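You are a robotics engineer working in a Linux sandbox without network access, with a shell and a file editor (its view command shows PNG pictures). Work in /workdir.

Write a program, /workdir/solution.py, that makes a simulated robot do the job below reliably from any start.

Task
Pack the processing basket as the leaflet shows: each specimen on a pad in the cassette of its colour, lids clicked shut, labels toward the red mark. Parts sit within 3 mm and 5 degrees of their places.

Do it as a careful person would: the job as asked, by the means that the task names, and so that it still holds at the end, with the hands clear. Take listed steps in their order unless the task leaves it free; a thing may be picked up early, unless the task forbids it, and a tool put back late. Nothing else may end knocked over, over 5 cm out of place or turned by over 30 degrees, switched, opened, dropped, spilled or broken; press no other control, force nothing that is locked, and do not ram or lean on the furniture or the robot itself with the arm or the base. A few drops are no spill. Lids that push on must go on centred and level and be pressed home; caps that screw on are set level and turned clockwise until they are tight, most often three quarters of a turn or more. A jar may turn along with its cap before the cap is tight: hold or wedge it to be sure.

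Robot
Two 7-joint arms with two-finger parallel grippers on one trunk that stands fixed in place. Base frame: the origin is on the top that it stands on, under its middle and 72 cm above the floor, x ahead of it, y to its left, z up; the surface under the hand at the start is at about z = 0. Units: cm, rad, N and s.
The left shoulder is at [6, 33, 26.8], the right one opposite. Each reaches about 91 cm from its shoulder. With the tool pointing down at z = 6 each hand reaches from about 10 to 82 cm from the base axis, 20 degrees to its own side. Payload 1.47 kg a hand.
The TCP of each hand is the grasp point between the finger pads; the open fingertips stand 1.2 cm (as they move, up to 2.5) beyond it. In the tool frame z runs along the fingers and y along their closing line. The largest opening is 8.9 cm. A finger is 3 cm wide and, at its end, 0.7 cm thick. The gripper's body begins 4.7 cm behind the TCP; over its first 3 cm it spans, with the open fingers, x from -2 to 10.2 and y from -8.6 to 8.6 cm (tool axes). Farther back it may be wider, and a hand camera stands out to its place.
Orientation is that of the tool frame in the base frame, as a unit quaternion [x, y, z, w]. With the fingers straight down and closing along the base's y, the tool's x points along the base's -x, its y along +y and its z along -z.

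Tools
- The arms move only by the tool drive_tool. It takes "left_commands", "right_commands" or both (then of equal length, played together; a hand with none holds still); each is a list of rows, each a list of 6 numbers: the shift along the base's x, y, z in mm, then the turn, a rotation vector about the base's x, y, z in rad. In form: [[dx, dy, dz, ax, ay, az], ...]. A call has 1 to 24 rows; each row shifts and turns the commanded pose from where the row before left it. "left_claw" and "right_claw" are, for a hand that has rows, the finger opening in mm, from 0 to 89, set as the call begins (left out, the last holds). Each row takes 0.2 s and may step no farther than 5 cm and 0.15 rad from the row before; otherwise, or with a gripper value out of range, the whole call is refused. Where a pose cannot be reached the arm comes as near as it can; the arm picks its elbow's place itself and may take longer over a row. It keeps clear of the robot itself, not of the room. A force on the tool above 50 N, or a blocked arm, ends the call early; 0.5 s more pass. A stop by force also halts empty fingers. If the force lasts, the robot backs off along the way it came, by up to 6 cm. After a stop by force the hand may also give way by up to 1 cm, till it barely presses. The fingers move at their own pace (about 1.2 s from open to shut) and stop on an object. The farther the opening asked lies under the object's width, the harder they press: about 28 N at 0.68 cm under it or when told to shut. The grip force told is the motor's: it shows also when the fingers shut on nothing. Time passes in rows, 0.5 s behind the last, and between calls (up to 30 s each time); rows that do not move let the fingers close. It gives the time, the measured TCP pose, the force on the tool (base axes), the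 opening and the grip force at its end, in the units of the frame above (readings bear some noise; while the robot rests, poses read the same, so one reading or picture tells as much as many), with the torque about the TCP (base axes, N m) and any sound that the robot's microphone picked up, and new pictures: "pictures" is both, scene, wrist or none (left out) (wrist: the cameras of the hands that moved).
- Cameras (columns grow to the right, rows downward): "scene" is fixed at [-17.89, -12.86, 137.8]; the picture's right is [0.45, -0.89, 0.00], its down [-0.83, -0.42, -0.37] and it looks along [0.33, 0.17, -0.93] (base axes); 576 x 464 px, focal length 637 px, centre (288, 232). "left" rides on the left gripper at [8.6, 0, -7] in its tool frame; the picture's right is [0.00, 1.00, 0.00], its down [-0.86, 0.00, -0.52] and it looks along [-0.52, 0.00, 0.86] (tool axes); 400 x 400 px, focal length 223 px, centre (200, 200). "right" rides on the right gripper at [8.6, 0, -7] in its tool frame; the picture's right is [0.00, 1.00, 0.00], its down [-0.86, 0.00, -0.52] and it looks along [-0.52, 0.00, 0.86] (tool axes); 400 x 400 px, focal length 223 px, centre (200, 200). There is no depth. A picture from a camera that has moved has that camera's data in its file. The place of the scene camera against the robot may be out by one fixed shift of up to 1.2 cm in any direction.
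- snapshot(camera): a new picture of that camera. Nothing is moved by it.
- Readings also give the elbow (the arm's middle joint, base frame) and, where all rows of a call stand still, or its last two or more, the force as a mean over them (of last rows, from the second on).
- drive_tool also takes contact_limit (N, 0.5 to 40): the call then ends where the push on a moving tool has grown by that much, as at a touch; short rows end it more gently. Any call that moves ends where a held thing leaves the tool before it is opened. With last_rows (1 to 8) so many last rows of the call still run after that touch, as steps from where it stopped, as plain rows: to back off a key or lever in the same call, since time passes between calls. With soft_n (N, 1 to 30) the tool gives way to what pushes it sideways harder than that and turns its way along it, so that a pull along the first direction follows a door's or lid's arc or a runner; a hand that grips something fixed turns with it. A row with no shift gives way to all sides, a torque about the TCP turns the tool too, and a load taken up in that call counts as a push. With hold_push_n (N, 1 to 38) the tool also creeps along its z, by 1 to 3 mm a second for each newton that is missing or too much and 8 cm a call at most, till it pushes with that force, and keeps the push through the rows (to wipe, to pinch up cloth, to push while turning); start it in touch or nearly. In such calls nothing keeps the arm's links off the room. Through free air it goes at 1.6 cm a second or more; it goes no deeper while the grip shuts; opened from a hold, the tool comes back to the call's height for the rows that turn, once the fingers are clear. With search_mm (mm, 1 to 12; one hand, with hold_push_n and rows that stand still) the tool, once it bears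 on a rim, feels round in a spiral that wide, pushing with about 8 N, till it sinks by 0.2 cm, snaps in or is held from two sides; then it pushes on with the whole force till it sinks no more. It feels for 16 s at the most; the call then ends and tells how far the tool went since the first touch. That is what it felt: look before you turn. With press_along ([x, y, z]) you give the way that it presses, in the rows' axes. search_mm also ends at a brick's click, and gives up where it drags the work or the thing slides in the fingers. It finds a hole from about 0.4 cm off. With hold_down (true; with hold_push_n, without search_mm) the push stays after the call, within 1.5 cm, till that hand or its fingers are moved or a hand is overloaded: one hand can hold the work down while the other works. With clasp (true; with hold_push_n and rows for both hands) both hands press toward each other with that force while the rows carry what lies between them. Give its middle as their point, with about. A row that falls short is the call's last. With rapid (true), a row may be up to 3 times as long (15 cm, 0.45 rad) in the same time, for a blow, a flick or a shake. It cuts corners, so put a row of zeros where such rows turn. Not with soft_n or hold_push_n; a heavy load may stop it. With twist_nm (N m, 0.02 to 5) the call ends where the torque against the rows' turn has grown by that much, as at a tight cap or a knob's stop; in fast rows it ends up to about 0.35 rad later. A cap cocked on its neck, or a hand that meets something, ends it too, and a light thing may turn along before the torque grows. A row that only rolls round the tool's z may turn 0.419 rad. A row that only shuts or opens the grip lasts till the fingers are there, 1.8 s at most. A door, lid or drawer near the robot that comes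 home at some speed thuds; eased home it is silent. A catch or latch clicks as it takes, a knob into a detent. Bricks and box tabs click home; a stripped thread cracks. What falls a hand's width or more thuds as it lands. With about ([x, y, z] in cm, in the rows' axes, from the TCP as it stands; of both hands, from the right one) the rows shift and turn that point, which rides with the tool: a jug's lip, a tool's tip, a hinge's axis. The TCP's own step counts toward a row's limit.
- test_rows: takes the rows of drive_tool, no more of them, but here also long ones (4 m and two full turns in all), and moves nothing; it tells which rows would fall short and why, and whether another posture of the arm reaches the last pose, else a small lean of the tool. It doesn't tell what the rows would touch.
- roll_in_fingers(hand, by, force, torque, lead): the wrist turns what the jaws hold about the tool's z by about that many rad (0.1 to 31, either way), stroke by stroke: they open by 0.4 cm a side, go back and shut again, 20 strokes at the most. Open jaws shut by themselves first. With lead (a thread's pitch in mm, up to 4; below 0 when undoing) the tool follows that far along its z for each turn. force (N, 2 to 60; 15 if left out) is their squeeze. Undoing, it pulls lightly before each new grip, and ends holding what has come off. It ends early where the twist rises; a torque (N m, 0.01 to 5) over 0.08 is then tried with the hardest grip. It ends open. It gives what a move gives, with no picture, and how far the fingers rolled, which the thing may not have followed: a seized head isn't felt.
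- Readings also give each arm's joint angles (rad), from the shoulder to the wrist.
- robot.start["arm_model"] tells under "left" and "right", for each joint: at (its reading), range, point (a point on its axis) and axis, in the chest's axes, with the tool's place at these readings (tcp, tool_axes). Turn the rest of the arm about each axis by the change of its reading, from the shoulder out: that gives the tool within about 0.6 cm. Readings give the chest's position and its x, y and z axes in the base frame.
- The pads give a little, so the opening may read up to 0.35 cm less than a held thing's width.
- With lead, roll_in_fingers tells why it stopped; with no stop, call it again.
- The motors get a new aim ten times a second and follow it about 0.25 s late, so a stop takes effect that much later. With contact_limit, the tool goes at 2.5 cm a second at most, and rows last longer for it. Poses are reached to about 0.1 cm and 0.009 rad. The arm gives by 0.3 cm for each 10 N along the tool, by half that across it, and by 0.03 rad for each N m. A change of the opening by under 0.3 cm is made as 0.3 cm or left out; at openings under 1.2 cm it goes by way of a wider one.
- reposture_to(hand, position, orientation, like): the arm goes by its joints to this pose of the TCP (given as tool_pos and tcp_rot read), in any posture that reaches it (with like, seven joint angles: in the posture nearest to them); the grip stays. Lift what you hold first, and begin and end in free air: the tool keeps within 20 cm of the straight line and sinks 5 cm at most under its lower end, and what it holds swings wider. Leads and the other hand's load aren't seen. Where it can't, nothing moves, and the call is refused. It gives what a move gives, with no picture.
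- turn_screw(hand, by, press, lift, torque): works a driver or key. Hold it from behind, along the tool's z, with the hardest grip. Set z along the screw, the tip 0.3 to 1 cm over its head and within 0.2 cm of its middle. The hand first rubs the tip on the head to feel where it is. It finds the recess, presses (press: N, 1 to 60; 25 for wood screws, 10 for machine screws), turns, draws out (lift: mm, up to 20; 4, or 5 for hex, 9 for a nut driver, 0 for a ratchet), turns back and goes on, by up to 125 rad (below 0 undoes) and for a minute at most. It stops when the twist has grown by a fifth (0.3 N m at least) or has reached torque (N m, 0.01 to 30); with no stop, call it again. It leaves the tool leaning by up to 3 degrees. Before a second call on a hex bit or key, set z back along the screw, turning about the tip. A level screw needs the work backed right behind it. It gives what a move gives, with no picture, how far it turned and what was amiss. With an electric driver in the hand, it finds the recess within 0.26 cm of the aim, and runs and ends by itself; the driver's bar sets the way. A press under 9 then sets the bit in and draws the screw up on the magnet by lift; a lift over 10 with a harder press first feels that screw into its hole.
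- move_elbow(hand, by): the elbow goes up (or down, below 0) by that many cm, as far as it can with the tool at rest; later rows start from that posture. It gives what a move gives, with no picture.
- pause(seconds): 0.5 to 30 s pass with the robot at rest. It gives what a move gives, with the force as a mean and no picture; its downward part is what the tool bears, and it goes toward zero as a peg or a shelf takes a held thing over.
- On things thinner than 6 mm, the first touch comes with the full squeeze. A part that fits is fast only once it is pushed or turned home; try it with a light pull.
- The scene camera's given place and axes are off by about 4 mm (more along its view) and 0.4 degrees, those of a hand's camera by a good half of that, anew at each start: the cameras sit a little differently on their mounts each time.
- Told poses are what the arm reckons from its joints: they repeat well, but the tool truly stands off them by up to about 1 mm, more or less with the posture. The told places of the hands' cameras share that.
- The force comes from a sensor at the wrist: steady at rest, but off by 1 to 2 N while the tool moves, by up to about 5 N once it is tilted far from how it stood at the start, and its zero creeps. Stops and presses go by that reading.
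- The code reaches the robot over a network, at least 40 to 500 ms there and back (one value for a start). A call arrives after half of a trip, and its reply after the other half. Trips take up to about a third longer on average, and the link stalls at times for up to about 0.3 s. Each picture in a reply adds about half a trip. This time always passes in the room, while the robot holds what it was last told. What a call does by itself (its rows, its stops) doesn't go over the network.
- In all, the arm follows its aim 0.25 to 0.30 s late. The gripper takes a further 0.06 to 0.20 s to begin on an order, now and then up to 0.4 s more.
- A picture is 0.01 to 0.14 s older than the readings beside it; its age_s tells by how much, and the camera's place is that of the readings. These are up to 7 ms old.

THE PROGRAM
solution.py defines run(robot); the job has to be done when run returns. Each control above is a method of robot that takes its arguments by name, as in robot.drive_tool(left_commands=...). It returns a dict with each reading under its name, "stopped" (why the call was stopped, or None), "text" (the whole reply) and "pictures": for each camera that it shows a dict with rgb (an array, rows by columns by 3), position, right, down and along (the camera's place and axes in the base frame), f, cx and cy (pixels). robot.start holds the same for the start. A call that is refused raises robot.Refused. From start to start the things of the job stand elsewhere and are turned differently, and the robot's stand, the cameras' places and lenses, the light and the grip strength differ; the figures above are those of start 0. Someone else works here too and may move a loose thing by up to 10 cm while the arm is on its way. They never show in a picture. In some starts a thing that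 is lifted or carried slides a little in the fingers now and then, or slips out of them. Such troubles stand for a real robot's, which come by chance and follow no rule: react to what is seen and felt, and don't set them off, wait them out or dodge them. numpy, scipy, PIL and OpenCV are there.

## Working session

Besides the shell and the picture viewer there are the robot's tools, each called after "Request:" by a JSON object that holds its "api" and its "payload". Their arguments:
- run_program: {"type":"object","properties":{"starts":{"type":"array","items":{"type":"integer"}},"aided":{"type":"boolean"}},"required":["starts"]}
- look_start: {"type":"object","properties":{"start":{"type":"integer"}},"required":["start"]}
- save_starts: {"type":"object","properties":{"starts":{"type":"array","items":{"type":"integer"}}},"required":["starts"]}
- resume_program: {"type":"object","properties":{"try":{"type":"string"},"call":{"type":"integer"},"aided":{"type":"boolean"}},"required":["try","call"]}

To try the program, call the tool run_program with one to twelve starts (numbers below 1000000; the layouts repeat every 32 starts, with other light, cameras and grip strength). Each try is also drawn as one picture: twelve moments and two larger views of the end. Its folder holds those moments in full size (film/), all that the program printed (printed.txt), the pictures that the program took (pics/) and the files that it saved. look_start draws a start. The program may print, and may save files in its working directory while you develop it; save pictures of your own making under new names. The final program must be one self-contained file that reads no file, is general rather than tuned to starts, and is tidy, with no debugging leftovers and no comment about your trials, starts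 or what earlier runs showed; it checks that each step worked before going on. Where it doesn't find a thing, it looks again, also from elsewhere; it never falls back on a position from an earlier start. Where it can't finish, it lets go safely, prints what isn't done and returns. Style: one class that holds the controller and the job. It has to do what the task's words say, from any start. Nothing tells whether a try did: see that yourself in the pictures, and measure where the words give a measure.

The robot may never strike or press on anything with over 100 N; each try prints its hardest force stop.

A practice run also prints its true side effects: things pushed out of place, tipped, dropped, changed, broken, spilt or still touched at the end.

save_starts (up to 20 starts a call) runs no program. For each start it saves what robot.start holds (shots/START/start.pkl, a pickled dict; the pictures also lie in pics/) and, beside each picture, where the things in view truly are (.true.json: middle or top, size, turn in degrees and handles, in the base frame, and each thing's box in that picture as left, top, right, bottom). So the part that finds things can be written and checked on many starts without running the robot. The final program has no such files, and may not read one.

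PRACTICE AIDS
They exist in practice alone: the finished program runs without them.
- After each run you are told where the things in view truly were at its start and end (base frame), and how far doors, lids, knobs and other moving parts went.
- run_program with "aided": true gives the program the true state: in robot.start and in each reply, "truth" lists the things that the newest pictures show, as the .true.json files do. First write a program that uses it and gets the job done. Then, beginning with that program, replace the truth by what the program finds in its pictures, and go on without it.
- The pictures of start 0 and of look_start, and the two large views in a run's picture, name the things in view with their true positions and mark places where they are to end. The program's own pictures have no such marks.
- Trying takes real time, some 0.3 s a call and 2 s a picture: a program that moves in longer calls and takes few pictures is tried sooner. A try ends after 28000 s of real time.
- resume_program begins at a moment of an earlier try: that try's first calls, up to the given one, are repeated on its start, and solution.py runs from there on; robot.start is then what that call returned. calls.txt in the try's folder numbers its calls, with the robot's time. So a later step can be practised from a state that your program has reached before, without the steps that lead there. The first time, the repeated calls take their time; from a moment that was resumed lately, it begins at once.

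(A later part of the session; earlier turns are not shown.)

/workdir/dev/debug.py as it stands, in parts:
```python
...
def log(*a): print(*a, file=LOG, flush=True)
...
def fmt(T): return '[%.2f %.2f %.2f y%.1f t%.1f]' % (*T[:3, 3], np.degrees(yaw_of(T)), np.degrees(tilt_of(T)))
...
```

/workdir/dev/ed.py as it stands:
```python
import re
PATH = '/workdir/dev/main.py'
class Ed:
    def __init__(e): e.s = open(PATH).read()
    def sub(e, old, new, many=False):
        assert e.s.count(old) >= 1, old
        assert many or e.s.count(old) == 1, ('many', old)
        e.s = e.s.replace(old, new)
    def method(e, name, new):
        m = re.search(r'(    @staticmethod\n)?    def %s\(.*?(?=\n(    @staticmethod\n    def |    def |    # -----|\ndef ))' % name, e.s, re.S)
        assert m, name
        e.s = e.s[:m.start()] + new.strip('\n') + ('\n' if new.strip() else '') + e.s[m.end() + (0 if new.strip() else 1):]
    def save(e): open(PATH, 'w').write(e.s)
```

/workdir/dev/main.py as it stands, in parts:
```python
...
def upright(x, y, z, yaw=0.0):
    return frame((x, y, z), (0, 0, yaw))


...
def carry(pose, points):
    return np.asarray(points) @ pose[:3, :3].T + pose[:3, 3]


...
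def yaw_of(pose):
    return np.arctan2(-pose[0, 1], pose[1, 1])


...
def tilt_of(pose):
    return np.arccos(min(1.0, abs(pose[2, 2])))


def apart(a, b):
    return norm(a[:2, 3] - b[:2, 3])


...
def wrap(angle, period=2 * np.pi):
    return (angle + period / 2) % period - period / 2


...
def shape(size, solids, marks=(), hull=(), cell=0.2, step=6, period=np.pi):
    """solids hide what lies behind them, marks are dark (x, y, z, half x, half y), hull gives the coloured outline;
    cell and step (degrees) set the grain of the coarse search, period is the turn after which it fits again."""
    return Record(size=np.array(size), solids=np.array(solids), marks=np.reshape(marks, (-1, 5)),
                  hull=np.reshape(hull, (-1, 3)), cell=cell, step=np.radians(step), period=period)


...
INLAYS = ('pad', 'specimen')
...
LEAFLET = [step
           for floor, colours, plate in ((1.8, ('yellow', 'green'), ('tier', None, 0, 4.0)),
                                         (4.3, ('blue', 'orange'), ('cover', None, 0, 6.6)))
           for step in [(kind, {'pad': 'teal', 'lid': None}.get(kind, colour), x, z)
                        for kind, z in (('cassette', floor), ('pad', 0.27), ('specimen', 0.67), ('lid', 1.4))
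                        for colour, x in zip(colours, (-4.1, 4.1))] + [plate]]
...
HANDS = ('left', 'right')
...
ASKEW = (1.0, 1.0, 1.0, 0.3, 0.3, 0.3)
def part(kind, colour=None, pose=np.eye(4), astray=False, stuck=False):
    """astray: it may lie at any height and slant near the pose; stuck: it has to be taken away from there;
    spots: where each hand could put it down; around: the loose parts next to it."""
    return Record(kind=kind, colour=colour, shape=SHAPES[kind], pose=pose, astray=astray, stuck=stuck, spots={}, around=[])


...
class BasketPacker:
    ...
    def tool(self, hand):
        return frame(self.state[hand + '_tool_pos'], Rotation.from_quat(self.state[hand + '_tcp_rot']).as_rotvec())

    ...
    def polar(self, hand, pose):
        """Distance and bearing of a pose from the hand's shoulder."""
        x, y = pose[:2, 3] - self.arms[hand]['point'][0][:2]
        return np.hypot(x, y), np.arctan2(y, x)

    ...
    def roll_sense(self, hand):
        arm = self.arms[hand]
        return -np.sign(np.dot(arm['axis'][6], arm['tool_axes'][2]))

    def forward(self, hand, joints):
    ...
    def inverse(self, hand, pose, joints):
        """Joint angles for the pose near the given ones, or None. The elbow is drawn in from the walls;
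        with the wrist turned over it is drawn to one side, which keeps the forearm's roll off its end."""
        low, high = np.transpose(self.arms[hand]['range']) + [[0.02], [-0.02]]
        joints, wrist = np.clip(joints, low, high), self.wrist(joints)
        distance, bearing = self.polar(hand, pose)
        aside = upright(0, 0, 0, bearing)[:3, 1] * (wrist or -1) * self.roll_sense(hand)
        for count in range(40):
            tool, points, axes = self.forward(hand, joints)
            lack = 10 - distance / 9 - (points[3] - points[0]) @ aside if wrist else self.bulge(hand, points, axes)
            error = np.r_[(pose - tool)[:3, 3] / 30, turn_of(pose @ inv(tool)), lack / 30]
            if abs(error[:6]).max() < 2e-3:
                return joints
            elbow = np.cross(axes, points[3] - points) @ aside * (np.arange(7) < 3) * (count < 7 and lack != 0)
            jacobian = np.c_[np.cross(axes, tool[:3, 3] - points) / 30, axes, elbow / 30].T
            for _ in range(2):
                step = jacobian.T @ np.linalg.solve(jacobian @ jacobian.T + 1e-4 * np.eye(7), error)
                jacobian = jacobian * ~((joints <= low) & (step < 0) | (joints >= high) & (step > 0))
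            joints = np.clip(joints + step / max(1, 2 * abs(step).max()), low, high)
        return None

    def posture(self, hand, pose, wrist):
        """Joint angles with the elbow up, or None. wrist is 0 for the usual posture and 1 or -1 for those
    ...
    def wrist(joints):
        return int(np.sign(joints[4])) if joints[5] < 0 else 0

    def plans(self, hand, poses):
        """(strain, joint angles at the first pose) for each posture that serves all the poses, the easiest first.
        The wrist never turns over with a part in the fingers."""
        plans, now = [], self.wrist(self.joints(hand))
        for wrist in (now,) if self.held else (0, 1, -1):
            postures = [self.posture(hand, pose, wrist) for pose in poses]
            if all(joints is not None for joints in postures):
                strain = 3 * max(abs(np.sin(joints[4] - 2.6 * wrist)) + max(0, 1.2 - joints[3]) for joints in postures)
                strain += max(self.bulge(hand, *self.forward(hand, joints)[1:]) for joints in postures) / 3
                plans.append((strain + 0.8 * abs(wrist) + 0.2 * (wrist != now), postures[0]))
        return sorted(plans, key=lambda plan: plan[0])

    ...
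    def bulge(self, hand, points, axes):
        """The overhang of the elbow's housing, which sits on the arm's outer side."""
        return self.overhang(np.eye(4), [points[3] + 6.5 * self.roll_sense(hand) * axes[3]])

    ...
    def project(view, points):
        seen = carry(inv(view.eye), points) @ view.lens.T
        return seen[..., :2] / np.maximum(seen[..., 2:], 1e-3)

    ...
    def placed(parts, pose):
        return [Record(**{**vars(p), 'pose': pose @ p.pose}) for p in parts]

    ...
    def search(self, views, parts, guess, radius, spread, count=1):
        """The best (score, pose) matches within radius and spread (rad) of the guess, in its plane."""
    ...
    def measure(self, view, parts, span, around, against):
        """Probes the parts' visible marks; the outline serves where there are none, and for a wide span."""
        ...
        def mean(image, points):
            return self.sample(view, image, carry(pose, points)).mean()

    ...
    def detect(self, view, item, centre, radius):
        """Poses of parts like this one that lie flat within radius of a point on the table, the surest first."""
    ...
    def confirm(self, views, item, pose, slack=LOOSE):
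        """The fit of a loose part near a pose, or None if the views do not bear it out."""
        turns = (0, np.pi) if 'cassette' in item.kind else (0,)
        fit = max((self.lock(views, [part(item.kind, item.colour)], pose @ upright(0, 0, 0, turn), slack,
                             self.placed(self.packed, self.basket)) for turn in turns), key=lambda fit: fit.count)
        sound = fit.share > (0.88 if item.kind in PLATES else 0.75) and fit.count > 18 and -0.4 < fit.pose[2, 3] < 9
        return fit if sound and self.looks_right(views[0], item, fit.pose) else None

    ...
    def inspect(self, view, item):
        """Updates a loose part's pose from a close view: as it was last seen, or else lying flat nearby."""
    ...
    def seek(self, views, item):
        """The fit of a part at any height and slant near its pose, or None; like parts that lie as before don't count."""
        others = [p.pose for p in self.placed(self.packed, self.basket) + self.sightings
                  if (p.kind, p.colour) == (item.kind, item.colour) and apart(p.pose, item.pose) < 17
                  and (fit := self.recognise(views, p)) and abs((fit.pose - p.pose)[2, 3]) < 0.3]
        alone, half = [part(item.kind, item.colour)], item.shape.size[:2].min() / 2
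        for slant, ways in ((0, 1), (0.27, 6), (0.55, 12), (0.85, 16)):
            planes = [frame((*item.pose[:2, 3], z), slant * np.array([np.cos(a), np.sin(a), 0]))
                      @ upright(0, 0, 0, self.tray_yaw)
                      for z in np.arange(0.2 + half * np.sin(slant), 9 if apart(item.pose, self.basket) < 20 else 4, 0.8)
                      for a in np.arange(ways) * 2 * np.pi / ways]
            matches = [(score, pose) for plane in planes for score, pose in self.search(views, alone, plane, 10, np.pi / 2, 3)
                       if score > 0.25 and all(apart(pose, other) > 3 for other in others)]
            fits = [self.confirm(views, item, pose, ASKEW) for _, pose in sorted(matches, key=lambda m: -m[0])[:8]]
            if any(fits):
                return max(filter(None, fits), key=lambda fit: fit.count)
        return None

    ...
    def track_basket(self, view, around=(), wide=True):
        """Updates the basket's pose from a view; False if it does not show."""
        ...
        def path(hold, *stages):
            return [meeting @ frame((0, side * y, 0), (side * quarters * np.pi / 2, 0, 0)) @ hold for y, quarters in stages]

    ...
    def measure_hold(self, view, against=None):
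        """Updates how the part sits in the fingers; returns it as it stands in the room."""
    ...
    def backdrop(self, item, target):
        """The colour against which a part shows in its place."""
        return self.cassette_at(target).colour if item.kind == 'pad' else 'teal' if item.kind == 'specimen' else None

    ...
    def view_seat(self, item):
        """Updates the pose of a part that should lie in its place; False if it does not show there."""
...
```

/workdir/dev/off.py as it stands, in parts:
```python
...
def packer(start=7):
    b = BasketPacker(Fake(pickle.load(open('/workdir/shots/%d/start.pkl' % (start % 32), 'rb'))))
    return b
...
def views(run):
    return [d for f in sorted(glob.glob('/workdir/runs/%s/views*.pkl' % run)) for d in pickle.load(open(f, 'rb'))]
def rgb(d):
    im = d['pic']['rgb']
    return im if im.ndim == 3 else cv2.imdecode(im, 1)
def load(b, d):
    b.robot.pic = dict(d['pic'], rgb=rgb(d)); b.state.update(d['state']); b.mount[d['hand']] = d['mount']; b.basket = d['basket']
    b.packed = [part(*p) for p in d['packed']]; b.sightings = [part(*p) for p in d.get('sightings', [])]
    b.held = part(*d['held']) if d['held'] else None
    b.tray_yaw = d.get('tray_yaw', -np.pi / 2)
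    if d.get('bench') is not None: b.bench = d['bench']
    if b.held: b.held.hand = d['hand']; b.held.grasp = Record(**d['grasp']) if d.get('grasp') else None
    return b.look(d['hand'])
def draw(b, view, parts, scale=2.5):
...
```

```bash
cd /workdir && cat > dev/blur.py <<'E'
import sys; sys.path.insert(0,'/workdir/dev')
from off import *
import os
def sigma(im):
    g=im.astype('f4').mean(2)[215:370]
    def grad(s):
        x=cv2.GaussianBlur(g,(0,0),s); return np.hypot(cv2.Sobel(x,-1,1,0),cv2.Sobel(x,-1,0,1))
    a,b=grad(0.7),grad(2.0)
    e=(cv2.Canny(cv2.GaussianBlur(g,(0,0),1).astype('u1'),40,80)>0)&(cv2.erode(g,np.ones((7,7)))<45)
    r=np.percentile(a[e]/b[e],40)
    return np.sqrt(max(0,(4.33-r*r*0.82)/(r*r-1)))
def noise(im):
    g=im.astype('f4').mean(2); return 1.48*np.median(abs(g-cv2.GaussianBlur(g,(0,0),2)))
if __name__=='__main__':
    R=[]
    for s in range(32):
        st=pickle.load(open('/workdir/shots/%d/start.pkl'%s,'rb'))
        for h in HANDS: im=st['pictures'][h]['rgb']; R.append((round(float(sigma(im)),2),round(float(noise(im)),1),int(np.median(im)),s,h[0]))
    for run in sorted(os.listdir('/workdir/runs')):
        if run[:3] in sys.argv[1:]:
            V=views(run)
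            for h in HANDS:
                ims=[rgb(d) for d in V if d['hand']==h][:6]; R.append((round(float(np.median([sigma(i) for i in ims])),2),round(float(noise(ims[0])),1),int(np.median(ims[0])),run[4:],h[0]))
    R.sort(key=lambda r:r[0]); print(np.percentile([r[0] for r in R],(0,10,25,50,75,90,100))); print(R[-14:]); print(sorted(R,key=lambda r:r[1])[-5:]); print(sorted(R,key=lambda r:r[2])[:5])
E
python3 dev/blur.py 027; grep -B3 -A8 'v70 both' runs/027_start74/log.txt | cut -c1-170; grep -B12 'SETBACK.*reach' runs/027_start69/log.txt | cut -c1-200
```

```text
[0.   0.   0.07 0.42 0.61 0.83 1.05]
[(0.73, 2.4, 120, 20, 'l'), (0.73, 1.4, 110, 27, 'r'), (0.77, 2.4, 104, 13, 'l'), (0.79, 3.5, 102, 'start78', 'l'), (0.83, 1.7, 114, 20, 'r'), (0.84, 2.1, 105, 'start89', 'l'), (0.86, 3.0, 71, 15, 'r'), (0.86, 1.4, 108, 28, 'r'), (0.86, 3.4, 92, 'start70', 'l'), (0.88, 3.0, 86, 2, 'r'), (0.9, 2.8, 129, 19, 'r'), (0.98, 2.1, 84, 18, 'l'), (0.99, 2.3, 106, 31, 'r'), (1.05, 4.4, 110, 14, 'l')]
[(0.0, 4.5, 94, 2, 'l'), (0.34, 4.7, 100, 31, 'l'), (0.34, 4.9, 106, 21, 'l'), (0.08, 5.0, 117, 11, 'l'), (0.31, 5.0, 94, 26, 'l')]
[(0.0, 1.8, 66, 3, 'r'), (0.52, 1.5, 68, 23, 'r'), (0.59, 2.9, 70, 14, 'r'), (0.86, 3.0, 71, 15, 'r'), (0.58, 2.7, 73, 29, 'r')]
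*   refused #364 11:cassette False
  hover #371 11:cassette left (0, 0) cost 0.0 [23.67 28.27 13.00 y-179.7 t0.0] [ 0.3 -1.1  0.   3.1  0.   1.1  0.3] 32s
  v69 inspect 11:cassette True [23.01 28.19 0.40 y-90.8 t0.0] err [ 0.01 -0.01 -0.05] yaw 0.2 tilt 0 (31/50)
  v70 both [23.01 28.19 0.52 y-90.7 t1.8] err [-1.37  4.77  0.07] yaw 1.3 tilt 0 (50/100)
*   close_on failed #374 11:cassette (50/100)
  hover #383 11:cassette left (0, 0) cost 0.0 [23.01 28.19 13.00 y179.2 t0.0] [-0.6 -0.4  0.6  2.7 -2.8 -0.8  2.9] 22s
  v71 detect cassette orange 13 ['[24.64 23.40 0.40 y-89.7 t0.0]']
  v71 inspect 11:cassette True [24.41 23.39 0.40 y-91.8 t0.0] err [ 0.01 -0.01 -0.05] yaw 0.2 tilt 0 (31/50)
  #387 test left hand would fall short: row 1 (row 1: joint 5 at its end (1 is at the shoulder); short by 2.0 cm and 0.0 rad; another posture of the arm reaches t
  hover #393 11:cassette left (0, 0) cost 0.0 [24.41 23.39 13.00 y178.2 t0.0] [ 0.5 -0.9  0.   3.   0.   1.   0.4] 40s
  v72 inspect 11:cassette True [24.42 23.36 0.40 y-91.8 t0.0] err [ 0.02 -0.04 -0.05] yaw 0.2 tilt 0 (31/50)
  v73 both [24.43 23.38 0.53 y-91.8 t0.3] err [ 0.02 -0.02  0.08] yaw 0.2 tilt 0 (100/100)
  #309 REFUSED reposture_to it found no way there; nothing moved left [28.  15.8 13.1] [ 0.9 -0.6 -0.3  2.8 -0.2  0.9  3. ] from [ 2.2  0.7 -1.7  2.3  0.8  1.1  2.5]
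*   refused #309 7:lid True
  #309 REFUSED reposture_to it found no way there; nothing moved left [27.1 15.7 13.1] [ 0.9 -0.6 -0.2  2.8 -0.1  0.9  3. ] from [ 2.2  0.7 -1.7  2.3  0.8  1.1  2.5]
*   refused #309 7:lid True
  #309 REFUSED reposture_to it found no way there; nothing moved left [26.2 15.5 13.1] [ 0.8 -0.6 -0.1  2.9 -0.1  0.9  3. ] from [ 2.2  0.7 -1.7  2.3  0.8  1.1  2.5]
*   refused #309 7:lid True
  #309 REFUSED reposture_to it found no way there; nothing moved left [23.1 11.6 13.1] [ 0.3 -0.7  0.6  2.8  0.4  0.9  3. ] from [ 2.2  0.7 -1.7  2.3  0.8  1.1  2.5]
*   refused #309 7:lid True
  #309 REFUSED reposture_to it found no way there; nothing moved left [24.2 12.5 13.1] [ 0.3 -0.6  0.5  2.8  0.4  0.9  3. ] from [ 2.2  0.7 -1.7  2.3  0.8  1.1  2.5]
*   refused #309 7:lid True
  #309 REFUSED reposture_to it found no way there; nothing moved left [25.3 13.3 13.1] [ 0.4 -0.6  0.5  2.8  0.3  0.9  3. ] from [ 2.2  0.7 -1.7  2.3  0.8  1.1  2.5]
*   refused #309 7:lid True
* SETBACK #309 v63 7:lid the place of the lid is out of reach/workdir/dev/blur.py:10: RuntimeWarning: invalid value encountered in divide
  r=np.percentile(a[e]/b[e],40)
```

```bash
cd /workdir && sed -n '/^== 7:lid/,/^== 8:lid/p' runs/027_start69/log.txt | grep -v 'REFUSED\|refused\|detect\|both' | cut -c1-190 | head -30; grep -h 'REFUSED\|test ' runs/027*/log.txt | grep -v '#309' | cut -c1-200 | head -30
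```

```text
== 7:lid None #276 t=464.6 real=937
  #279 drive right t 470.5 [39.28, -14.73, 27.99] F [-0.3, 0.3, 0.7] w 6.19 0.1 q [ 0.5 -0.3  0.   2.2  0.   1.3 -0. ]   
  hover #281 7:lid right (0, 0) cost 0.0 [38.64 -14.49 13.00 y3.8 t0.0] [ 0.5 -0.2 -0.   2.5 -0.   0.8 -2.7] 7s
  v57 inspect 7:lid True [38.71 -14.53 1.10 y-86.1 t0.0] err [ 0.31 -8.03  0.  ] yaw -0.1 tilt 0 (60/60)
  #288 drive right t 485.7 [38.65, -14.58, 3.62] F [-0.4, -0.4, 0.7] w 5.21 26.8 q [ 0.5  0.1 -0.   2.6  0.   0.5 -2.7]   
  #291 repos right t 490.6 [37.75, 5.33, 13.67] F [-3.5, 2.1, -0.3] w 4.52 0.1 q [ 0.8  0.2  0.   2.1 -0.   0.9 -2.1] thud stopped (right hand): the held thing left the tool 
* SETBACK #292 v59 7:lid the lid left the fingers
  around [] 0s
*   v60 examine 7:lid [37.74 5.31 11.15 y-98.8 t0.6] -> [38.48 6.99 0.00 y-133.0 t0.0]  err [ 0.08 13.49 -1.1 ] yaw -47.0 tilt 0 10s
  #298 drive left t 504.1 [28.77, 45.45, 30.05] F [0.2, 0.3, -0.1] w 6.23 0.0 q [-0.5 -0.8  0.   2.5 -0.   1.4  0. ]   
  hover #301 7:lid left (0, 0) cost 0.0 [38.48 6.99 13.00 y-43.0 t0.0] [-0.  -0.   0.7  2.4  0.   0.8  3. ] 22s
  #307 drive left t 519.9 [38.43, 6.98, 2.52] F [0.1, 0.3, 0.3] w 5.21 27.2 q [ 0.8  0.2 -0.1  2.4  0.   0.5  3. ]   
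* SETBACK #309 v63 7:lid the place of the lid is out of reach
  #311 drive left t 533.5 [38.45, 6.96, 2.53] F [0.0, 0.3, 0.6] w 5.21 27.0 q [ 2.   0.7 -1.3  2.4  1.   0.8  2.3]  stopped in row 9 (left hand): TOUCH 
  #312 drive left t 534.6 [38.47, 6.94, 2.53] F [-0.1, 0.0, 0.3] w 5.21 27.8 q [ 2.   0.7 -1.3  2.4  1.   0.8  2.3]  stopped in row 2 (left hand): TOUCH 
  #313 drive left t 536.0 [38.48, 6.94, 2.53] F [0.4, 0.3, 0.1] w 5.87 0.2 q [ 2.   0.7 -1.3  2.4  1.   0.8  2.4]   
*   set aside #314 7:lid [38.49 6.93 0.01 y-133.0 t0.0] 
  #316 drive left t 541.0 [38.39, 7.0, 13.0] F [0.0, 0.1, -0.3] w 6.19 0.2 q [ 2.2  0.7 -1.7  2.3  0.8  1.   2.5]   
  hover #322 7:lid left (0, 0) cost 0.0 [38.49 6.93 13.00 y-43.0 t0.0] [-0.1 -0.   0.7  2.4  0.   0.8  3. ] 21s
  v63 inspect 7:lid True [38.41 6.95 0.00 y-132.7 t0.0] err [ 0.01 13.45 -1.1 ] yaw -46.7 tilt 0 (60/60)
  #329 drive left t 562.8 [38.39, 6.89, 2.4] F [0.1, 0.2, 0.0] w 5.21 27.0 q [-1.2 -0.8  1.9  2.4  1.1  0.8  2.3]   
  v65 hold 7:lid [-0.08 0.01 -0.04 y-0.0 t0.1] err [-3.16 19.64  9.43] yaw -19.7 tilt 0 (60/60)
  v65 basket True [28.57 10.71 0.01 y-106.0 t0.0] err [-0.03  0.01 -0.04] yaw 0.0 tilt 0 (41/41)
  v66 hold 7:lid [-0.05 -0.02 -0.03 y-0.0 t0.1] err [-8.18 21.06  3.44] yaw -19.6 tilt 0 (60/60)
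  #344 drive left t 587.5 [30.27, 14.61, 5.74] F [0.2, 0.2, 0.4] w 5.21 27.2 q [ 0.6 -0.2  0.   2.8  0.   0.5 -2.8]  stopped in row 9 (left hand): TOUCH 
  #345 drive left t 588.6 [30.29, 14.59, 5.73] F [0.1, 0.1, 0.5] w 5.21 26.7 q [ 0.6 -0.2  0.   2.8  0.   0.5 -2.8]  stopped in row 2 (left hand): TOUCH 
  lower 7:lid True 8 [0.05 0.01 0.  ]
  #346 drive left t 590.5 [30.29, 14.59, 5.73] F [0.1, 0.1, -0.2] w 5.87 0.1 q [ 0.6 -0.2  0.   2.8  0.   0.5 -2.8]   
  v67 basket True [28.56 10.69 0.01 y-106.0 t0.0] err [-0.04 -0.01 -0.04] yaw -0.0 tilt 0 (41/41)
  v67 seat 7:lid True [-0.03 0.02 0.10 y0.2 t0.2] err [-8.1  21.05  2.21] yaw -19.7 tilt 0 (60/60)
  #352 REFUSED reposture_to it found no way there; nothing moved left [23.1 31.  13. ] [-0.7 -0.4  0.6  2.7 -2.8 -0.8  2.9] from [-1.3 -0.4  1.1  2.5 -2.6 -0.9  2.7]
  #352 REFUSED reposture_to it found no way there; nothing moved left [23.1 31.  13. ] [-0.7 -0.4  0.6  2.7 -2.8 -0.8  2.9] from [-1.3 -0.4  1.1  2.5 -2.6 -0.9  2.7]
  #512 test right hand would fall short: row 1 (row 1: joint 5 at its end (1 is at the shoulder); short by 0.9 cm and 0.0 rad; another posture of the arm reaches 
  #417 test right hand would fall short: row 1 (row 1: joint 5 at its end (1 is at the shoulder); short by 0.6 cm and 0.0 rad; another posture of the arm reaches 
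  #450 REFUSED reposture_to it found no way there; nothing moved right [ 20.5 -33.3  14.8] [-1.4 -0.3  1.1  2.6 -2.9 -1.1  2.8] from [-1.3 -0.4  1.   2.5 -2.7 -0.9  2.7]
  #364 REFUSED reposture_to it found no way there; nothing moved left [23.7 28.3 13. ] [-0.6 -0.4  0.6  2.7 -2.8 -0.8  2.9] from [-1.2 -0.5  1.1  2.6 -2.5 -0.9  2.6]
  #387 test left hand would fall short: row 1 (row 1: joint 5 at its end (1 is at the shoulder); short by 2.0 cm and 0.0 rad; another posture of the arm reaches t
  #119 REFUSED reposture_to it found no way there; nothing moved right [ 23.8 -26.9  13. ] [-0.5 -0.4  0.7  2.7 -2.8 -0.8  3. ] from [-1.2 -0.6  1.1  2.6 -2.5 -1.   2.6]
  #87 REFUSED reposture_to it found no way there; nothing moved right [ 22.6 -29.5  13. ] [-0.5 -0.5  0.6  2.7 -2.8 -0.8  2.9] from [-1.2 -0.5  1.1  2.6 -2.6 -0.9  2.7]
  #87 REFUSED reposture_to it found no way there; nothing moved right [ 22.6 -29.5  13. ] [-0.5 -0.5  0.6  2.7 -2.8 -0.8  2.9] from [-1.2 -0.5  1.1  2.6 -2.6 -0.9  2.7]
  #346 REFUSED reposture_to it found no way there; nothing moved left [21.3 23.6 15.1] [-0.2 -1.4  0.7  3.   0.7  1.5  3. ] from [ 1.8  0.6 -2.1  2.6  0.6  1.   2.6]
  #349 REFUSED reposture_to it found no way there; nothing moved left [49.7 34.6 15. ] [ 1.4 -0.  -1.4  2.3 -0.   0.9  0.6] from [ 1.9  0.2 -2.   2.4  0.3  0.9  0.7]
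  #349 REFUSED reposture_to it found no way there; nothing moved left [39.4 32.7 15. ] [ 0.9 -0.5 -0.9  2.6 -0.5  1.   1.4] from [ 1.9  0.2 -2.   2.4  0.3  0.9  0.7]
```

```bash
cd /workdir && cat > dev/elb.py <<'E'
import sys; sys.path.insert(0,'/workdir/dev')
from off import *
import os,re
R=[];W=[]
for run in sorted(os.listdir('/workdir/runs')):
    if run[:3] in sys.argv[1:]:
        b=packer(int(run.split('start')[1])); b.bench=views(run)[-1]['bench']; worst=(0,)
        for l in open('/workdir/runs/%s/log.txt'%run):
            m=re.search(r'#(\d+) \w+ (left|right) t .* q \[([^]]*)\]',l)
            if m:
                h=m[2]; q=np.array(m[3].split(),float); T,P,A=b.forward(h,q); w=b.wrist(q)
                p=b.posture(h,T,w)
                worst=max(worst,(round(float(b.bulge(h,P,A)),1),h,m[1],m[3]))
                if p is not None:
                    y=upright(0,0,0,b.polar(h,T)[1])[:3,1]*b.roll_sense(h)
                    R.append((w,p[6],(P[3]-b.forward(h,p)[1][3])@y))
        W.append((run,worst))
R=np.array(R)
for w in (0,1,-1):
    for lo,hi in zip((-3.1,-2.95,-2.85,-2.75,-2.6,-2.4,2.4,2.6,2.75,2.85,2.95),(-2.95,-2.85,-2.75,-2.6,-2.4,2.4,2.6,2.75,2.85,2.95,3.1)):
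        r=R[(R[:,0]==w)&(R[:,1]>=lo)&(R[:,1]<hi),2]
        if len(r): print(w,lo,hi,len(r),np.percentile(r,(0,50,100)).round(0))
print([w for w in W if w[1][0]>1])
E
python3 dev/elb.py 020 027
```

```text
0 -3.1 -2.95 103 [-14.   0.   3.]
0 -2.95 -2.85 16 [-14.  -0.   0.]
0 -2.85 -2.75 44 [-0.  0.  1.]
0 -2.75 -2.6 20 [-0.  0.  1.]
0 -2.6 -2.4 41 [-3. -0.  1.]
0 -2.4 2.4 1123 [-16.  -0.  40.]
0 2.4 2.6 27 [-1. -0.  0.]
0 2.6 2.75 34 [-1.  0.  1.]
0 2.75 2.85 19 [-0. -0.  2.]
0 2.85 2.95 42 [-1. -0.  0.]
0 2.95 3.1 110 [-21.  -0.   3.]
1 -2.75 -2.6 1 [5. 5. 5.]
1 -2.6 -2.4 1 [-2. -2. -2.]
1 -2.4 2.4 19 [-8.  2.  6.]
1 2.95 3.1 1 [-6. -6. -6.]
-1 -3.1 -2.95 18 [-1.  1.  4.]
-1 -2.6 -2.4 7 [-1. -1.  1.]
-1 -2.4 2.4 169 [-5. -2.  8.]
-1 2.4 2.6 10 [-5. -3.  7.]
-1 2.85 2.95 3 [4. 4. 4.]
[('020_start12', (2.7, 'left', '496', ' 0.5 -0.4  0.   3.1  0.   0.4  0.5'))]
```

```bash
cd /workdir && sed -i 's/^                    R.append((w,p\[6\],\(.*\)))$/&\n                    if abs(R[-1][2])>9: print(run,m[1],h,q,p.round(1),fmt(T),round(R[-1][2]))/' dev/elb.py && python3 dev/elb.py 020 027 | grep start | head -30 | cut -c1-200
```

```text
020_start17 220 right [ 0.1 -0.5  0.   3.2  0.   0.5  0.1] [ 0.7 -0.7 -1.   3.1 -0.9  0.7  0.7] [24.24 -31.17 2.29 y-180.0 t3.4] -13
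027_start65 63 left [ 0.5 -0.5  0.2  3.2  0.2  0.5  0.6] [ 1.2 -0.7 -1.   3.1 -1.   0.7  1.3] [21.08 22.63 2.20 y-174.0 t3.3] -16
027_start65 187 right [ 2.5  0.8 -1.5  2.4  1.   1.   2.3] [ 1.   0.1  0.   2.5 -0.   0.6  3. ] [26.86 0.96 6.79 y65.9 t1.4] -21
027_start65 188 right [ 2.5  0.8 -1.5  2.4  1.   1.   2.3] [ 1.   0.1  0.   2.5 -0.   0.6  3. ] [26.86 0.96 6.79 y65.9 t1.4] -21
027_start65 189 right [ 2.5  0.8 -1.5  2.4  1.   1.   2.3] [ 1.   0.1  0.   2.5 -0.   0.6  3. ] [26.86 0.96 6.79 y65.9 t1.4] -21
027_start65 367 left [ 0.1 -0.6 -0.   3.2  0.1  0.7  0.2] [-0.5 -0.8  1.   3.1  0.9  1.  -0.3] [21.58 30.44 3.05 y-169.5 t9.6] 15
027_start69 311 left [ 2.   0.7 -1.3  2.4  1.   0.8  2.3] [ 0.7  0.2 -0.   2.5 -0.   0.5  3. ] [38.64 8.09 3.51 y-45.8 t1.4] -18
027_start69 312 left [ 2.   0.7 -1.3  2.4  1.   0.8  2.3] [ 0.7  0.2 -0.   2.5 -0.   0.5  3. ] [38.64 8.09 3.51 y-45.8 t1.4] -18
027_start69 313 left [ 2.   0.7 -1.3  2.4  1.   0.8  2.4] [ 1.1  0.2 -0.4  2.5  0.1  0.5  3. ] [38.64 8.09 3.51 y-40.1 t1.4] -16
027_start69 316 left [ 2.2  0.7 -1.7  2.3  0.8  1.   2.5] [-0.5 -0.1  1.1  2.4  0.1  0.8  3. ] [42.46 8.12 15.42 y-38.3 t6.1] -15
027_start69 329 left [-1.2 -0.8  1.9  2.4  1.1  0.8  2.3] [ 1.1  0.3 -0.4  2.5  0.1  0.4  3. ] [39.17 10.00 0.96 y-41.1 t3.1] -17
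027_start69 526 right [ 0.9 -0.6 -0.7  3.2 -0.7  0.6  0.9] [-0.2 -0.9  1.2  3.1  1.2  1.  -0.2] [21.06 -23.97 2.15 y-178.8 t3.1] 26
027_start72 318 left [-0.8 -0.5  1.6  2.4  0.7  0.8  2.8] [ 0.8  0.   0.   2.4 -0.   0.6 -2.9] [35.18 2.58 10.25 y-36.8 t3.2] -14
027_start72 319 left [-0.9 -0.5  1.7  2.4  0.8  0.8  2.8] [ 0.8  0.1 -0.   2.5  0.1  0.6 -3. ] [34.61 2.29 8.28 y-32.2 t3.6] -14
027_start72 320 left [-0.9 -0.5  1.7  2.4  0.8  0.8  2.8] [ 0.8  0.1 -0.   2.5  0.1  0.6 -3. ] [34.61 2.29 8.28 y-32.2 t3.6] -14
027_start72 321 left [-0.9 -0.5  1.7  2.4  0.8  0.8  2.8] [ 0.8  0.1 -0.   2.5  0.1  0.6 -3. ] [34.61 2.29 8.28 y-32.2 t3.6] -14
027_start72 432 right [ 1.2 -1.3 -1.3  3.1 -1.3  1.3  1.2] [-0.2 -0.9  1.   3.1  1.   0.9 -0.2] [24.26 -25.84 4.70 y177.8 t0.9] 40
027_start72 667 left [-0.7 -0.5  1.5  2.4  0.7  0.9  2.8] [ 0.8 -0.  -0.   2.4  0.   0.7 -3. ] [33.00 2.40 11.41 y-37.6 t1.9] -14
027_start72 668 left [-0.7 -0.5  1.5  2.4  0.7  0.9  2.8] [ 0.8 -0.  -0.   2.4  0.   0.7 -3. ] [33.00 2.40 11.41 y-37.6 t1.9] -14
027_start72 672 left [-0.7 -0.5  1.5  2.4  0.7  0.9  2.8] [ 0.8 -0.  -0.   2.4  0.   0.7 -3. ] [33.00 2.40 11.41 y-37.6 t1.9] -14
027_start72 673 left [-0.7 -0.5  1.5  2.4  0.7  0.9  2.8] [ 0.8 -0.  -0.   2.4  0.   0.7 -3. ] [33.00 2.40 11.41 y-37.6 t1.9] -14
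027_start72 676 left [-0.7 -0.5  1.5  2.4  0.7  0.9  2.8] [ 0.8 -0.  -0.   2.4  0.   0.7 -3. ] [33.00 2.40 11.41 y-37.6 t1.9] -14
027_start72 677 left [-0.7 -0.5  1.6  2.4  0.7  0.9  2.8] [ 0.9  0.  -0.   2.4  0.   0.7 -3. ] [29.73 0.77 9.48 y-42.5 t2.7] -14
027_start72 678 left [-0.7 -0.5  1.6  2.4  0.7  0.9  2.8] [ 0.9  0.  -0.   2.4  0.   0.7 -3. ] [29.73 0.77 9.48 y-42.5 t2.7] -14
027_start72 679 left [-0.7 -0.5  1.6  2.4  0.7  0.9  2.8] [ 0.9  0.  -0.   2.4  0.   0.7 -3. ] [29.73 0.77 9.48 y-42.5 t2.7] -14
027_start74 307 left [-0.8 -0.4  1.8  2.5  0.7  0.7  2.8] [ 1.   0.1 -0.   2.5  0.1  0.6 -3. ] [27.66 1.49 5.00 y-44.5 t2.6] -11
027_start74 308 left [-0.8 -0.4  1.8  2.5  0.7  0.7  2.8] [ 1.   0.1 -0.   2.5  0.1  0.6 -3. ] [27.66 1.49 5.00 y-44.5 t2.6] -11
027_start74 309 left [-0.8 -0.4  1.8  2.5  0.7  0.7  2.8] [ 1.   0.1 -0.   2.5  0.1  0.6 -3. ] [27.66 1.49 5.00 y-44.5 t2.6] -11
027_start74 399 left [ 0.6 -0.5 -0.2  3.2 -0.2  0.5  0.6] [-0.1 -0.7  1.   3.1  1.   0.7 -0.1] [22.08 24.30 2.21 y179.6 t3.3] 15
027_start75 60 left [ 0.4 -0.5  0.   3.2  0.   0.5  0.3] [-0.2 -0.7  1.   3.1  1.   0.7 -0.3] [22.91 25.87 2.31 y174.2 t3.3] 13
```

```bash
cd /workdir && cat > dev/e13.py <<'E'
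from ed import *
e = Ed()
e.sub('''The elbow is drawn in from the walls;
        with the wrist turned over it is drawn to one side, which keeps the forearm's roll off its end."""''',
'''The elbow is drawn inward near the walls and
        where the arm is folded tight; with the wrist turned over it goes to the side that spares the forearm's roll."""''')
e.sub('''            lack = 10 - distance / 9 - (points[3] - points[0]) @ aside if wrist else self.bulge(hand, points, axes)
''', '''            offset = (points[3] - points[0]) @ aside
            lack = 10 - distance / 9 - offset if wrist else max(self.bulge(hand, points, axes), 22 - distance - offset)
''')
e.sub('''                strain = 3 * max(abs(np.sin(joints[4] - 2.6 * wrist)) + max(0, 1.2 - joints[3]) for joints in postures)
                strain += max(self.bulge(hand, *self.forward(hand, joints)[1:]) for joints in postures) / 3
''', '''                strain = max(3 * abs(np.sin(joints[4] - 2.6 * wrist)) + 3 * max(0, 1.2 - joints[3])
                             + (abs(joints[6]) > 2.9) + self.bulge(hand, *self.forward(hand, joints)[1:]) / 3
                             for joints in postures)
''')
e.sub('''            fits = [self.confirm(views, item, pose, ASKEW) for _, pose in sorted(matches, key=lambda m: -m[0])[:8]]
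            if any(fits):
                return max(filter(None, fits), key=lambda fit: fit.count)
''', '''            fits = [fit for _, pose in sorted(matches, key=lambda match: -match[0])[:8]
                    if (fit := self.confirm(views, item, pose, ASKEW)) and is_new(fit.pose)]
            if fits:
                return max(fits, key=lambda fit: fit.count / (15 + apart(fit.pose, item.pose)))
''')
e.sub('''if score > 0.25 and all(apart(pose, other) > 3 for other in others)]''', '''if score > 0.25 and is_new(pose)]''')
e.sub('''        alone, half = [part(item.kind, item.colour)], item.shape.size[:2].min() / 2
''', '''        alone, half = [part(item.kind, item.colour)], item.shape.size[:2].min() / 2

        def is_new(pose):
            return all(apart(pose, other) > 3 for other in others)

''')
e.save()
E
cd dev && python3 e13.py && cat > replay.py <<'E'
# replay.py RUN sigma noise gain : the vision steps on degraded pictures
import sys; sys.path.insert(0,'/workdir/dev')
from off import *
from blur import sigma
import re, collections, warnings
warnings.simplefilter('ignore')
run=sys.argv[1]; S,N,G=map(float,sys.argv[2:5]); V=views(run); b=packer(int(run.split('start')[1])); rng=np.random.default_rng(0)
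s0={h:np.median([sigma(rgb(d)) for d in [d for d in V if d['hand']==h][:6]]) for h in HANDS}
def view(i):
    d=V[i]; im=rgb(d).astype('f4'); add=S*S-s0[d['hand']]**2
    if add>0.05: im=cv2.GaussianBlur(im,(0,0),np.sqrt(add))
    im=np.clip(im*G+rng.normal(0,N,im.shape[:2]+(1,))+rng.normal(0,N/2,im.shape),0,255).astype('u1')
    return load(b,dict(d,pic=dict(d['pic'],rgb=im)))
R=collections.defaultdict(list); last=[]
of=b.fit
def fit(*a,**k): f=of(*a,**k); last.append(f); return f
b.fit=fit
def best(): return round(float(max(f.share for f in last)),2) if last else 0
kind='start'; nh=0
for l in open('/workdir/runs/%s/log.txt'%run):
    if l.startswith('=='): n=int(l.split()[1].split(':')[0]); kind,colour,x,z=LEAFLET[n-1]; nh=0
    m=re.search(r'v(\d+) (inspect|hold|seat|detect|basket) (.*)',l)
    if not m: continue
    i=int(m[1]); last.clear(); P=[upright(*map(float,p[:3]),np.radians(float(p[3]))) for p in re.findall(r'\[(\S+) (\S+) (\S+) y(\S+) t',l)]
    if m[2]=='detect':
        k,c,rad=m[3].split()[:3]
        if rad=='30' and P:
            v=view(i); Q=b.detect(v,part(k,None if c=='None' else c),carry(v.tool,(-4,0,0))[:2],30)
            R['detect',k].append((round(float(np.mean([any(apart(p,q)<2 for q in Q) for p in P[:1 if k=='basket' else 9]])),2),i))
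    elif m[2]=='basket' and kind=='start':
        v=view(i); b.basket=P[0]; ok=b.track_basket(v); R['basket',kind].append((best() if ok else -best(),i))
    elif m[2]=='inspect' and 'True' in l:
        v=view(i); it=part(kind,colour,P[0]@upright(.3,-.3,0,.04)); ok=b.inspect(v,it) and apart(it.pose,P[0])<.3 and (kind!='cassette' or abs(wrap(yaw_of(it.pose)-yaw_of(P[0])))<.1)
        R['inspect',kind].append((best() if ok else -best(),i))
    elif m[2]=='hold':
        v=view(i); nh+=1; low=v.tool[2,3]<12.5 and kind in INLAYS
        try: h=b.measure_hold(v, b.backdrop(b.held,upright(x,0,0)) if low else None); R['hold',kind].append((best(),i))
        except Setback: R['hold',kind].append((-best(),i)); continue
        if nh==1: last.clear(); ok=b.track_basket(v,[h]); R['basket',kind].append((best() if ok else -best(),i))
    elif m[2]=='seat' and len(V[-1]['packed'])>n:
        v=view(i); goal=V[-1]['packed'][n][2]; it=part(kind,colour,b.basket@goal); it.hand=V[i]['hand']
        b.aim[it.hand]=v.tool; b.rise=b.move=lambda *a: None; b.reachable=lambda *a: False; b.look=lambda h: v
        ok=b.view_seat(it); del b.look
        f=[f for f in last if apart(f.pose,it.pose)<1]; sh=round(float(max(x.share for x in f)),2); R['seat',kind].append((sh if ok else -sh,i))
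        o=inv(b.basket@goal)@it.pose; R['seaterr',kind].append((-round(float(max(norm(o[:2,3])/.2,(abs(o[2,3])/.35+tilt_of(o)/.09)/1.3)),2),i))
print(run,s0)
print('; '.join('%s %s %s'%(*k,sorted(r)[:3]) for k,r in sorted(R.items()) if (min(r)[0]<(-0.6 if k[0]=='seaterr' else 0.9))))
E
(python3 replay.py 027_start78 1.1 3.5 0.8 > /tmp/r1 2>&1 &  python3 replay.py 027_start90 1.1 3.5 0.8 > /tmp/r2 2>&1; wait); cat /tmp/r1 /tmp/r2
```

```text
Traceback (most recent call last):
  File "/workdir/dev/replay.py", line 24, in <module>
    i=int(m[1]); last.clear(); P=[upright(*map(float,p[:3]),np.radians(float(p[3]))) for p in re.findall(r'\[(\S+) (\S+) (\S+) y(\S+) t',l)]
                                  ~~~~~~~^^^^^^^^^^^^^^^^^^^^^^^^^^^^^^^^^^^^^^^^^^^
ValueError: could not convert string to float: "'[25.31"
Traceback (most recent call last):
  File "/workdir/dev/replay.py", line 24, in <module>
    i=int(m[1]); last.clear(); P=[upright(*map(float,p[:3]),np.radians(float(p[3]))) for p in re.findall(r'\[(\S+) (\S+) (\S+) y(\S+) t',l)]
                                  ~~~~~~~^^^^^^^^^^^^^^^^^^^^^^^^^^^^^^^^^^^^^^^^^^^
ValueError: could not convert string to float: "'[27.17"
```

```bash
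cd /workdir/dev && sed -i "s/r'\\\\\[(\\\\S+) (/r'\\\\[([-0-9.]+) (/" replay.py && grep -n findall replay.py | cut -c100-220; (python3 replay.py 027_start78 1.1 3.5 0.8 > /tmp/r1 2>&1 &  python3 replay.py 027_start90 1.1 3.5 0.8 > /tmp/r2 2>&1; wait); cat /tmp/r1 /tmp/r2
```

```text
.findall(r'\[([-0-9.]+) (\S+) (\S+) y(\S+) t',l)]
027_start78 {'left': np.float32(0.7861886), 'right': np.float32(0.63976103)}
detect basket [(0.0, 1)]; detect cover [(0.0, 107)]; hold cassette [(0.84, 20), (0.88, 19), (0.88, 67)]; hold pad [(0.86, 78), (0.89, 25), (0.93, 77)]; hold specimen [(0.75, 89), (0.9, 37), (0.9, 44)]; inspect cassette [(0.86, 64), (0.9, 70), (0.94, 17)]; seat cassette [(0.87, 21), (0.93, 15), (0.95, 68)]; seat pad [(-0.53, 27), (-0.53, 32), (0.62, 84)]
027_start90 {'left': np.float32(0.6416012), 'right': np.float64(0.3492301255464554)}
detect basket [(0.0, 1)]; hold pad [(0.79, 32), (0.83, 79), (0.96, 28)]; hold specimen [(0.73, 44), (0.85, 38), (0.85, 39)]; inspect cassette [(0.82, 65), (0.88, 19), (0.9, 13)]; seat pad [(-0.59, 80), (0.65, 29), (0.75, 34)]
```

```bash
cd /workdir/dev && cat > /tmp/n.py <<'E'
import sys; sys.path.insert(0,'/workdir/dev')
src=open('/workdir/dev/replay.py').read().split("R=collections")[0]
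sys.argv=['','027_start78','1.1','3.5','0.8']; exec(src)
v=view(1); 
ol=b.lock; os_=b.search
def lock(*a,**k):
    f=ol(*a,**k); print('  lock',fmt(a[2]),fmt(f.pose),f.count,f.probes); return f
def search(*a,**k):
    r=os_(*a,**k); print(' search',[(round(s,2),fmt(p)) for s,p in r]); return r
b.lock=lock; b.search=search
print(b.detect(v,part('basket'),carry(v.tool,(-4,0,0))[:2],30)); ims=[draw(b,v,[],1.6)]
v=view(107); print(b.detect(v,part('cover'),carry(v.tool,(-4,0,0))[:2],30))
v=view(27); goal=V[-1]['packed'][3][2]; it=part('pad','teal',b.basket@goal)
rows=b.measure(v,[it],0.2,b.placed(b.packed,b.basket),'yellow')
e=((b.project(v,rows[:,:3])-rows[:,3:5])*rows[:,5:7]).sum(1); print(e.round(1)); print(rows[:,7].round(1))
im=draw(b,v,[],4.8)
for r in rows: cv2.circle(im,tuple(((r[3:5]+.5)*4.8).astype(int).tolist()),3,(0,0,255) if r[7]>0 else (255,0,0),-1)
c=((rows[:,3:5].mean(0))*4.8).astype(int).clip(320,1600); ims.append(im[c[1]-320:c[1]+320,c[0]-320:c[0]+320])
cv2.imwrite('/tmp/a.png',np.hstack(ims))
E
python3 /tmp/n.py
```

```text
 search [(0.81, '[33.92 2.37 0.80 y24.0 t0.0]'), (0.63, '[50.43 26.47 0.80 y82.0 t0.0]'), (0.56, '[44.39 23.60 0.80 y-8.0 t0.0]'), (0.5, '[36.81 9.89 0.80 y-66.0 t0.0]')]
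 search [(0.88, '[34.28 2.14 1.50 y24.0 t0.0]'), (0.56, '[49.39 25.90 1.50 y82.0 t0.0]'), (0.5, '[36.29 11.35 1.50 y-66.0 t0.0]'), (0.48, '[43.56 6.40 1.50 y24.0 t0.0]')]
 search [(0.63, '[34.64 1.91 2.20 y24.0 t0.0]'), (0.5, '[49.70 27.29 2.20 y82.0 t0.0]'), (0.46, '[36.41 10.90 2.20 y-64.0 t0.0]'), (0.45, '[43.82 6.12 2.20 y24.0 t0.0]')]
  lock [33.92 2.37 0.80 y24.0 t0.0] [33.83 3.08 1.40 y24.2 t0.3] 88 188
  lock [50.43 26.47 0.80 y82.0 t0.0] [50.41 26.54 0.82 y82.2 t0.3] 47 176
  lock [44.39 23.60 0.80 y-8.0 t0.0] [44.33 23.50 0.81 y-6.7 t0.7] 23 123
  lock [36.81 9.89 0.80 y-66.0 t0.0] [36.96 9.71 1.23 y-65.8 t0.2] 60 197
  lock [34.28 2.14 1.50 y24.0 t0.0] [33.84 3.08 1.40 y24.2 t0.4] 89 188
  lock [49.39 25.90 1.50 y82.0 t0.0] [49.43 25.49 1.91 y81.8 t1.0] 36 177
  lock [36.29 11.35 1.50 y-66.0 t0.0] [36.29 11.28 1.68 y-65.5 t1.1] 49 197
  lock [43.56 6.40 1.50 y24.0 t0.0] [43.50 6.49 1.24 y24.4 t0.4] 62 206
  lock [34.64 1.91 2.20 y24.0 t0.0] [33.84 3.07 1.41 y24.1 t0.6] 89 188
  lock [49.70 27.29 2.20 y82.0 t0.0] [49.69 27.16 2.26 y82.2 t0.5] 27 174
  lock [36.41 10.90 2.20 y-64.0 t0.0] [36.34 11.19 1.83 y-65.4 t1.0] 51 197
  lock [43.82 6.12 2.20 y24.0 t0.0] [43.57 6.42 1.45 y24.2 t0.5] 60 206
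[]
 search [(1.09, '[39.98 28.16 0.30 y82.0 t0.0]'), (0.54, '[38.82 19.93 0.30 y82.0 t0.0]'), (0.54, '[41.41 38.39 0.30 y82.0 t0.0]'), (0.34, '[33.52 3.74 0.30 y24.0 t0.0]')]
  lock [39.98 28.16 0.30 y82.0 t0.0] [40.11 28.23 0.49 y82.2 t0.1] 69 190
  lock [38.82 19.93 0.30 y82.0 t0.0] [38.71 19.86 0.08 y82.2 t0.4] 32 188
  lock [41.41 38.39 0.30 y82.0 t0.0] [41.42 38.41 0.40 y82.4 t0.3] 40 190
  lock [33.52 3.74 0.30 y24.0 t0.0] [33.19 3.60 0.07 y24.4 t1.4] 40 179
[]
[-0.6 -0.9 -0.5 -0.6 -0.8 -1.1 -1.1 -1.3 -0.7 -1.7 -1.2 -1.2  0.4 -0.1 -0.4 -0.1 -0.4 -0.4 -0.7  0.6  0.2  0.  -1.  -1.1 -1.  -0.7 -0.4 -1.  -0.3 -0.3 -2.1 -1.9 -2.1 -2.8]
[0.9 1.  1.  1.  1.  1.  1.  1.  1.  1.  1.  0.9 0.8 0.9 0.9 1.  1.  0.9 0.8 0.8 0.8 0.6 0.9 0.9 1.  1.  1.  1.  1.  1.  1.  1.  1.  0. ]
```

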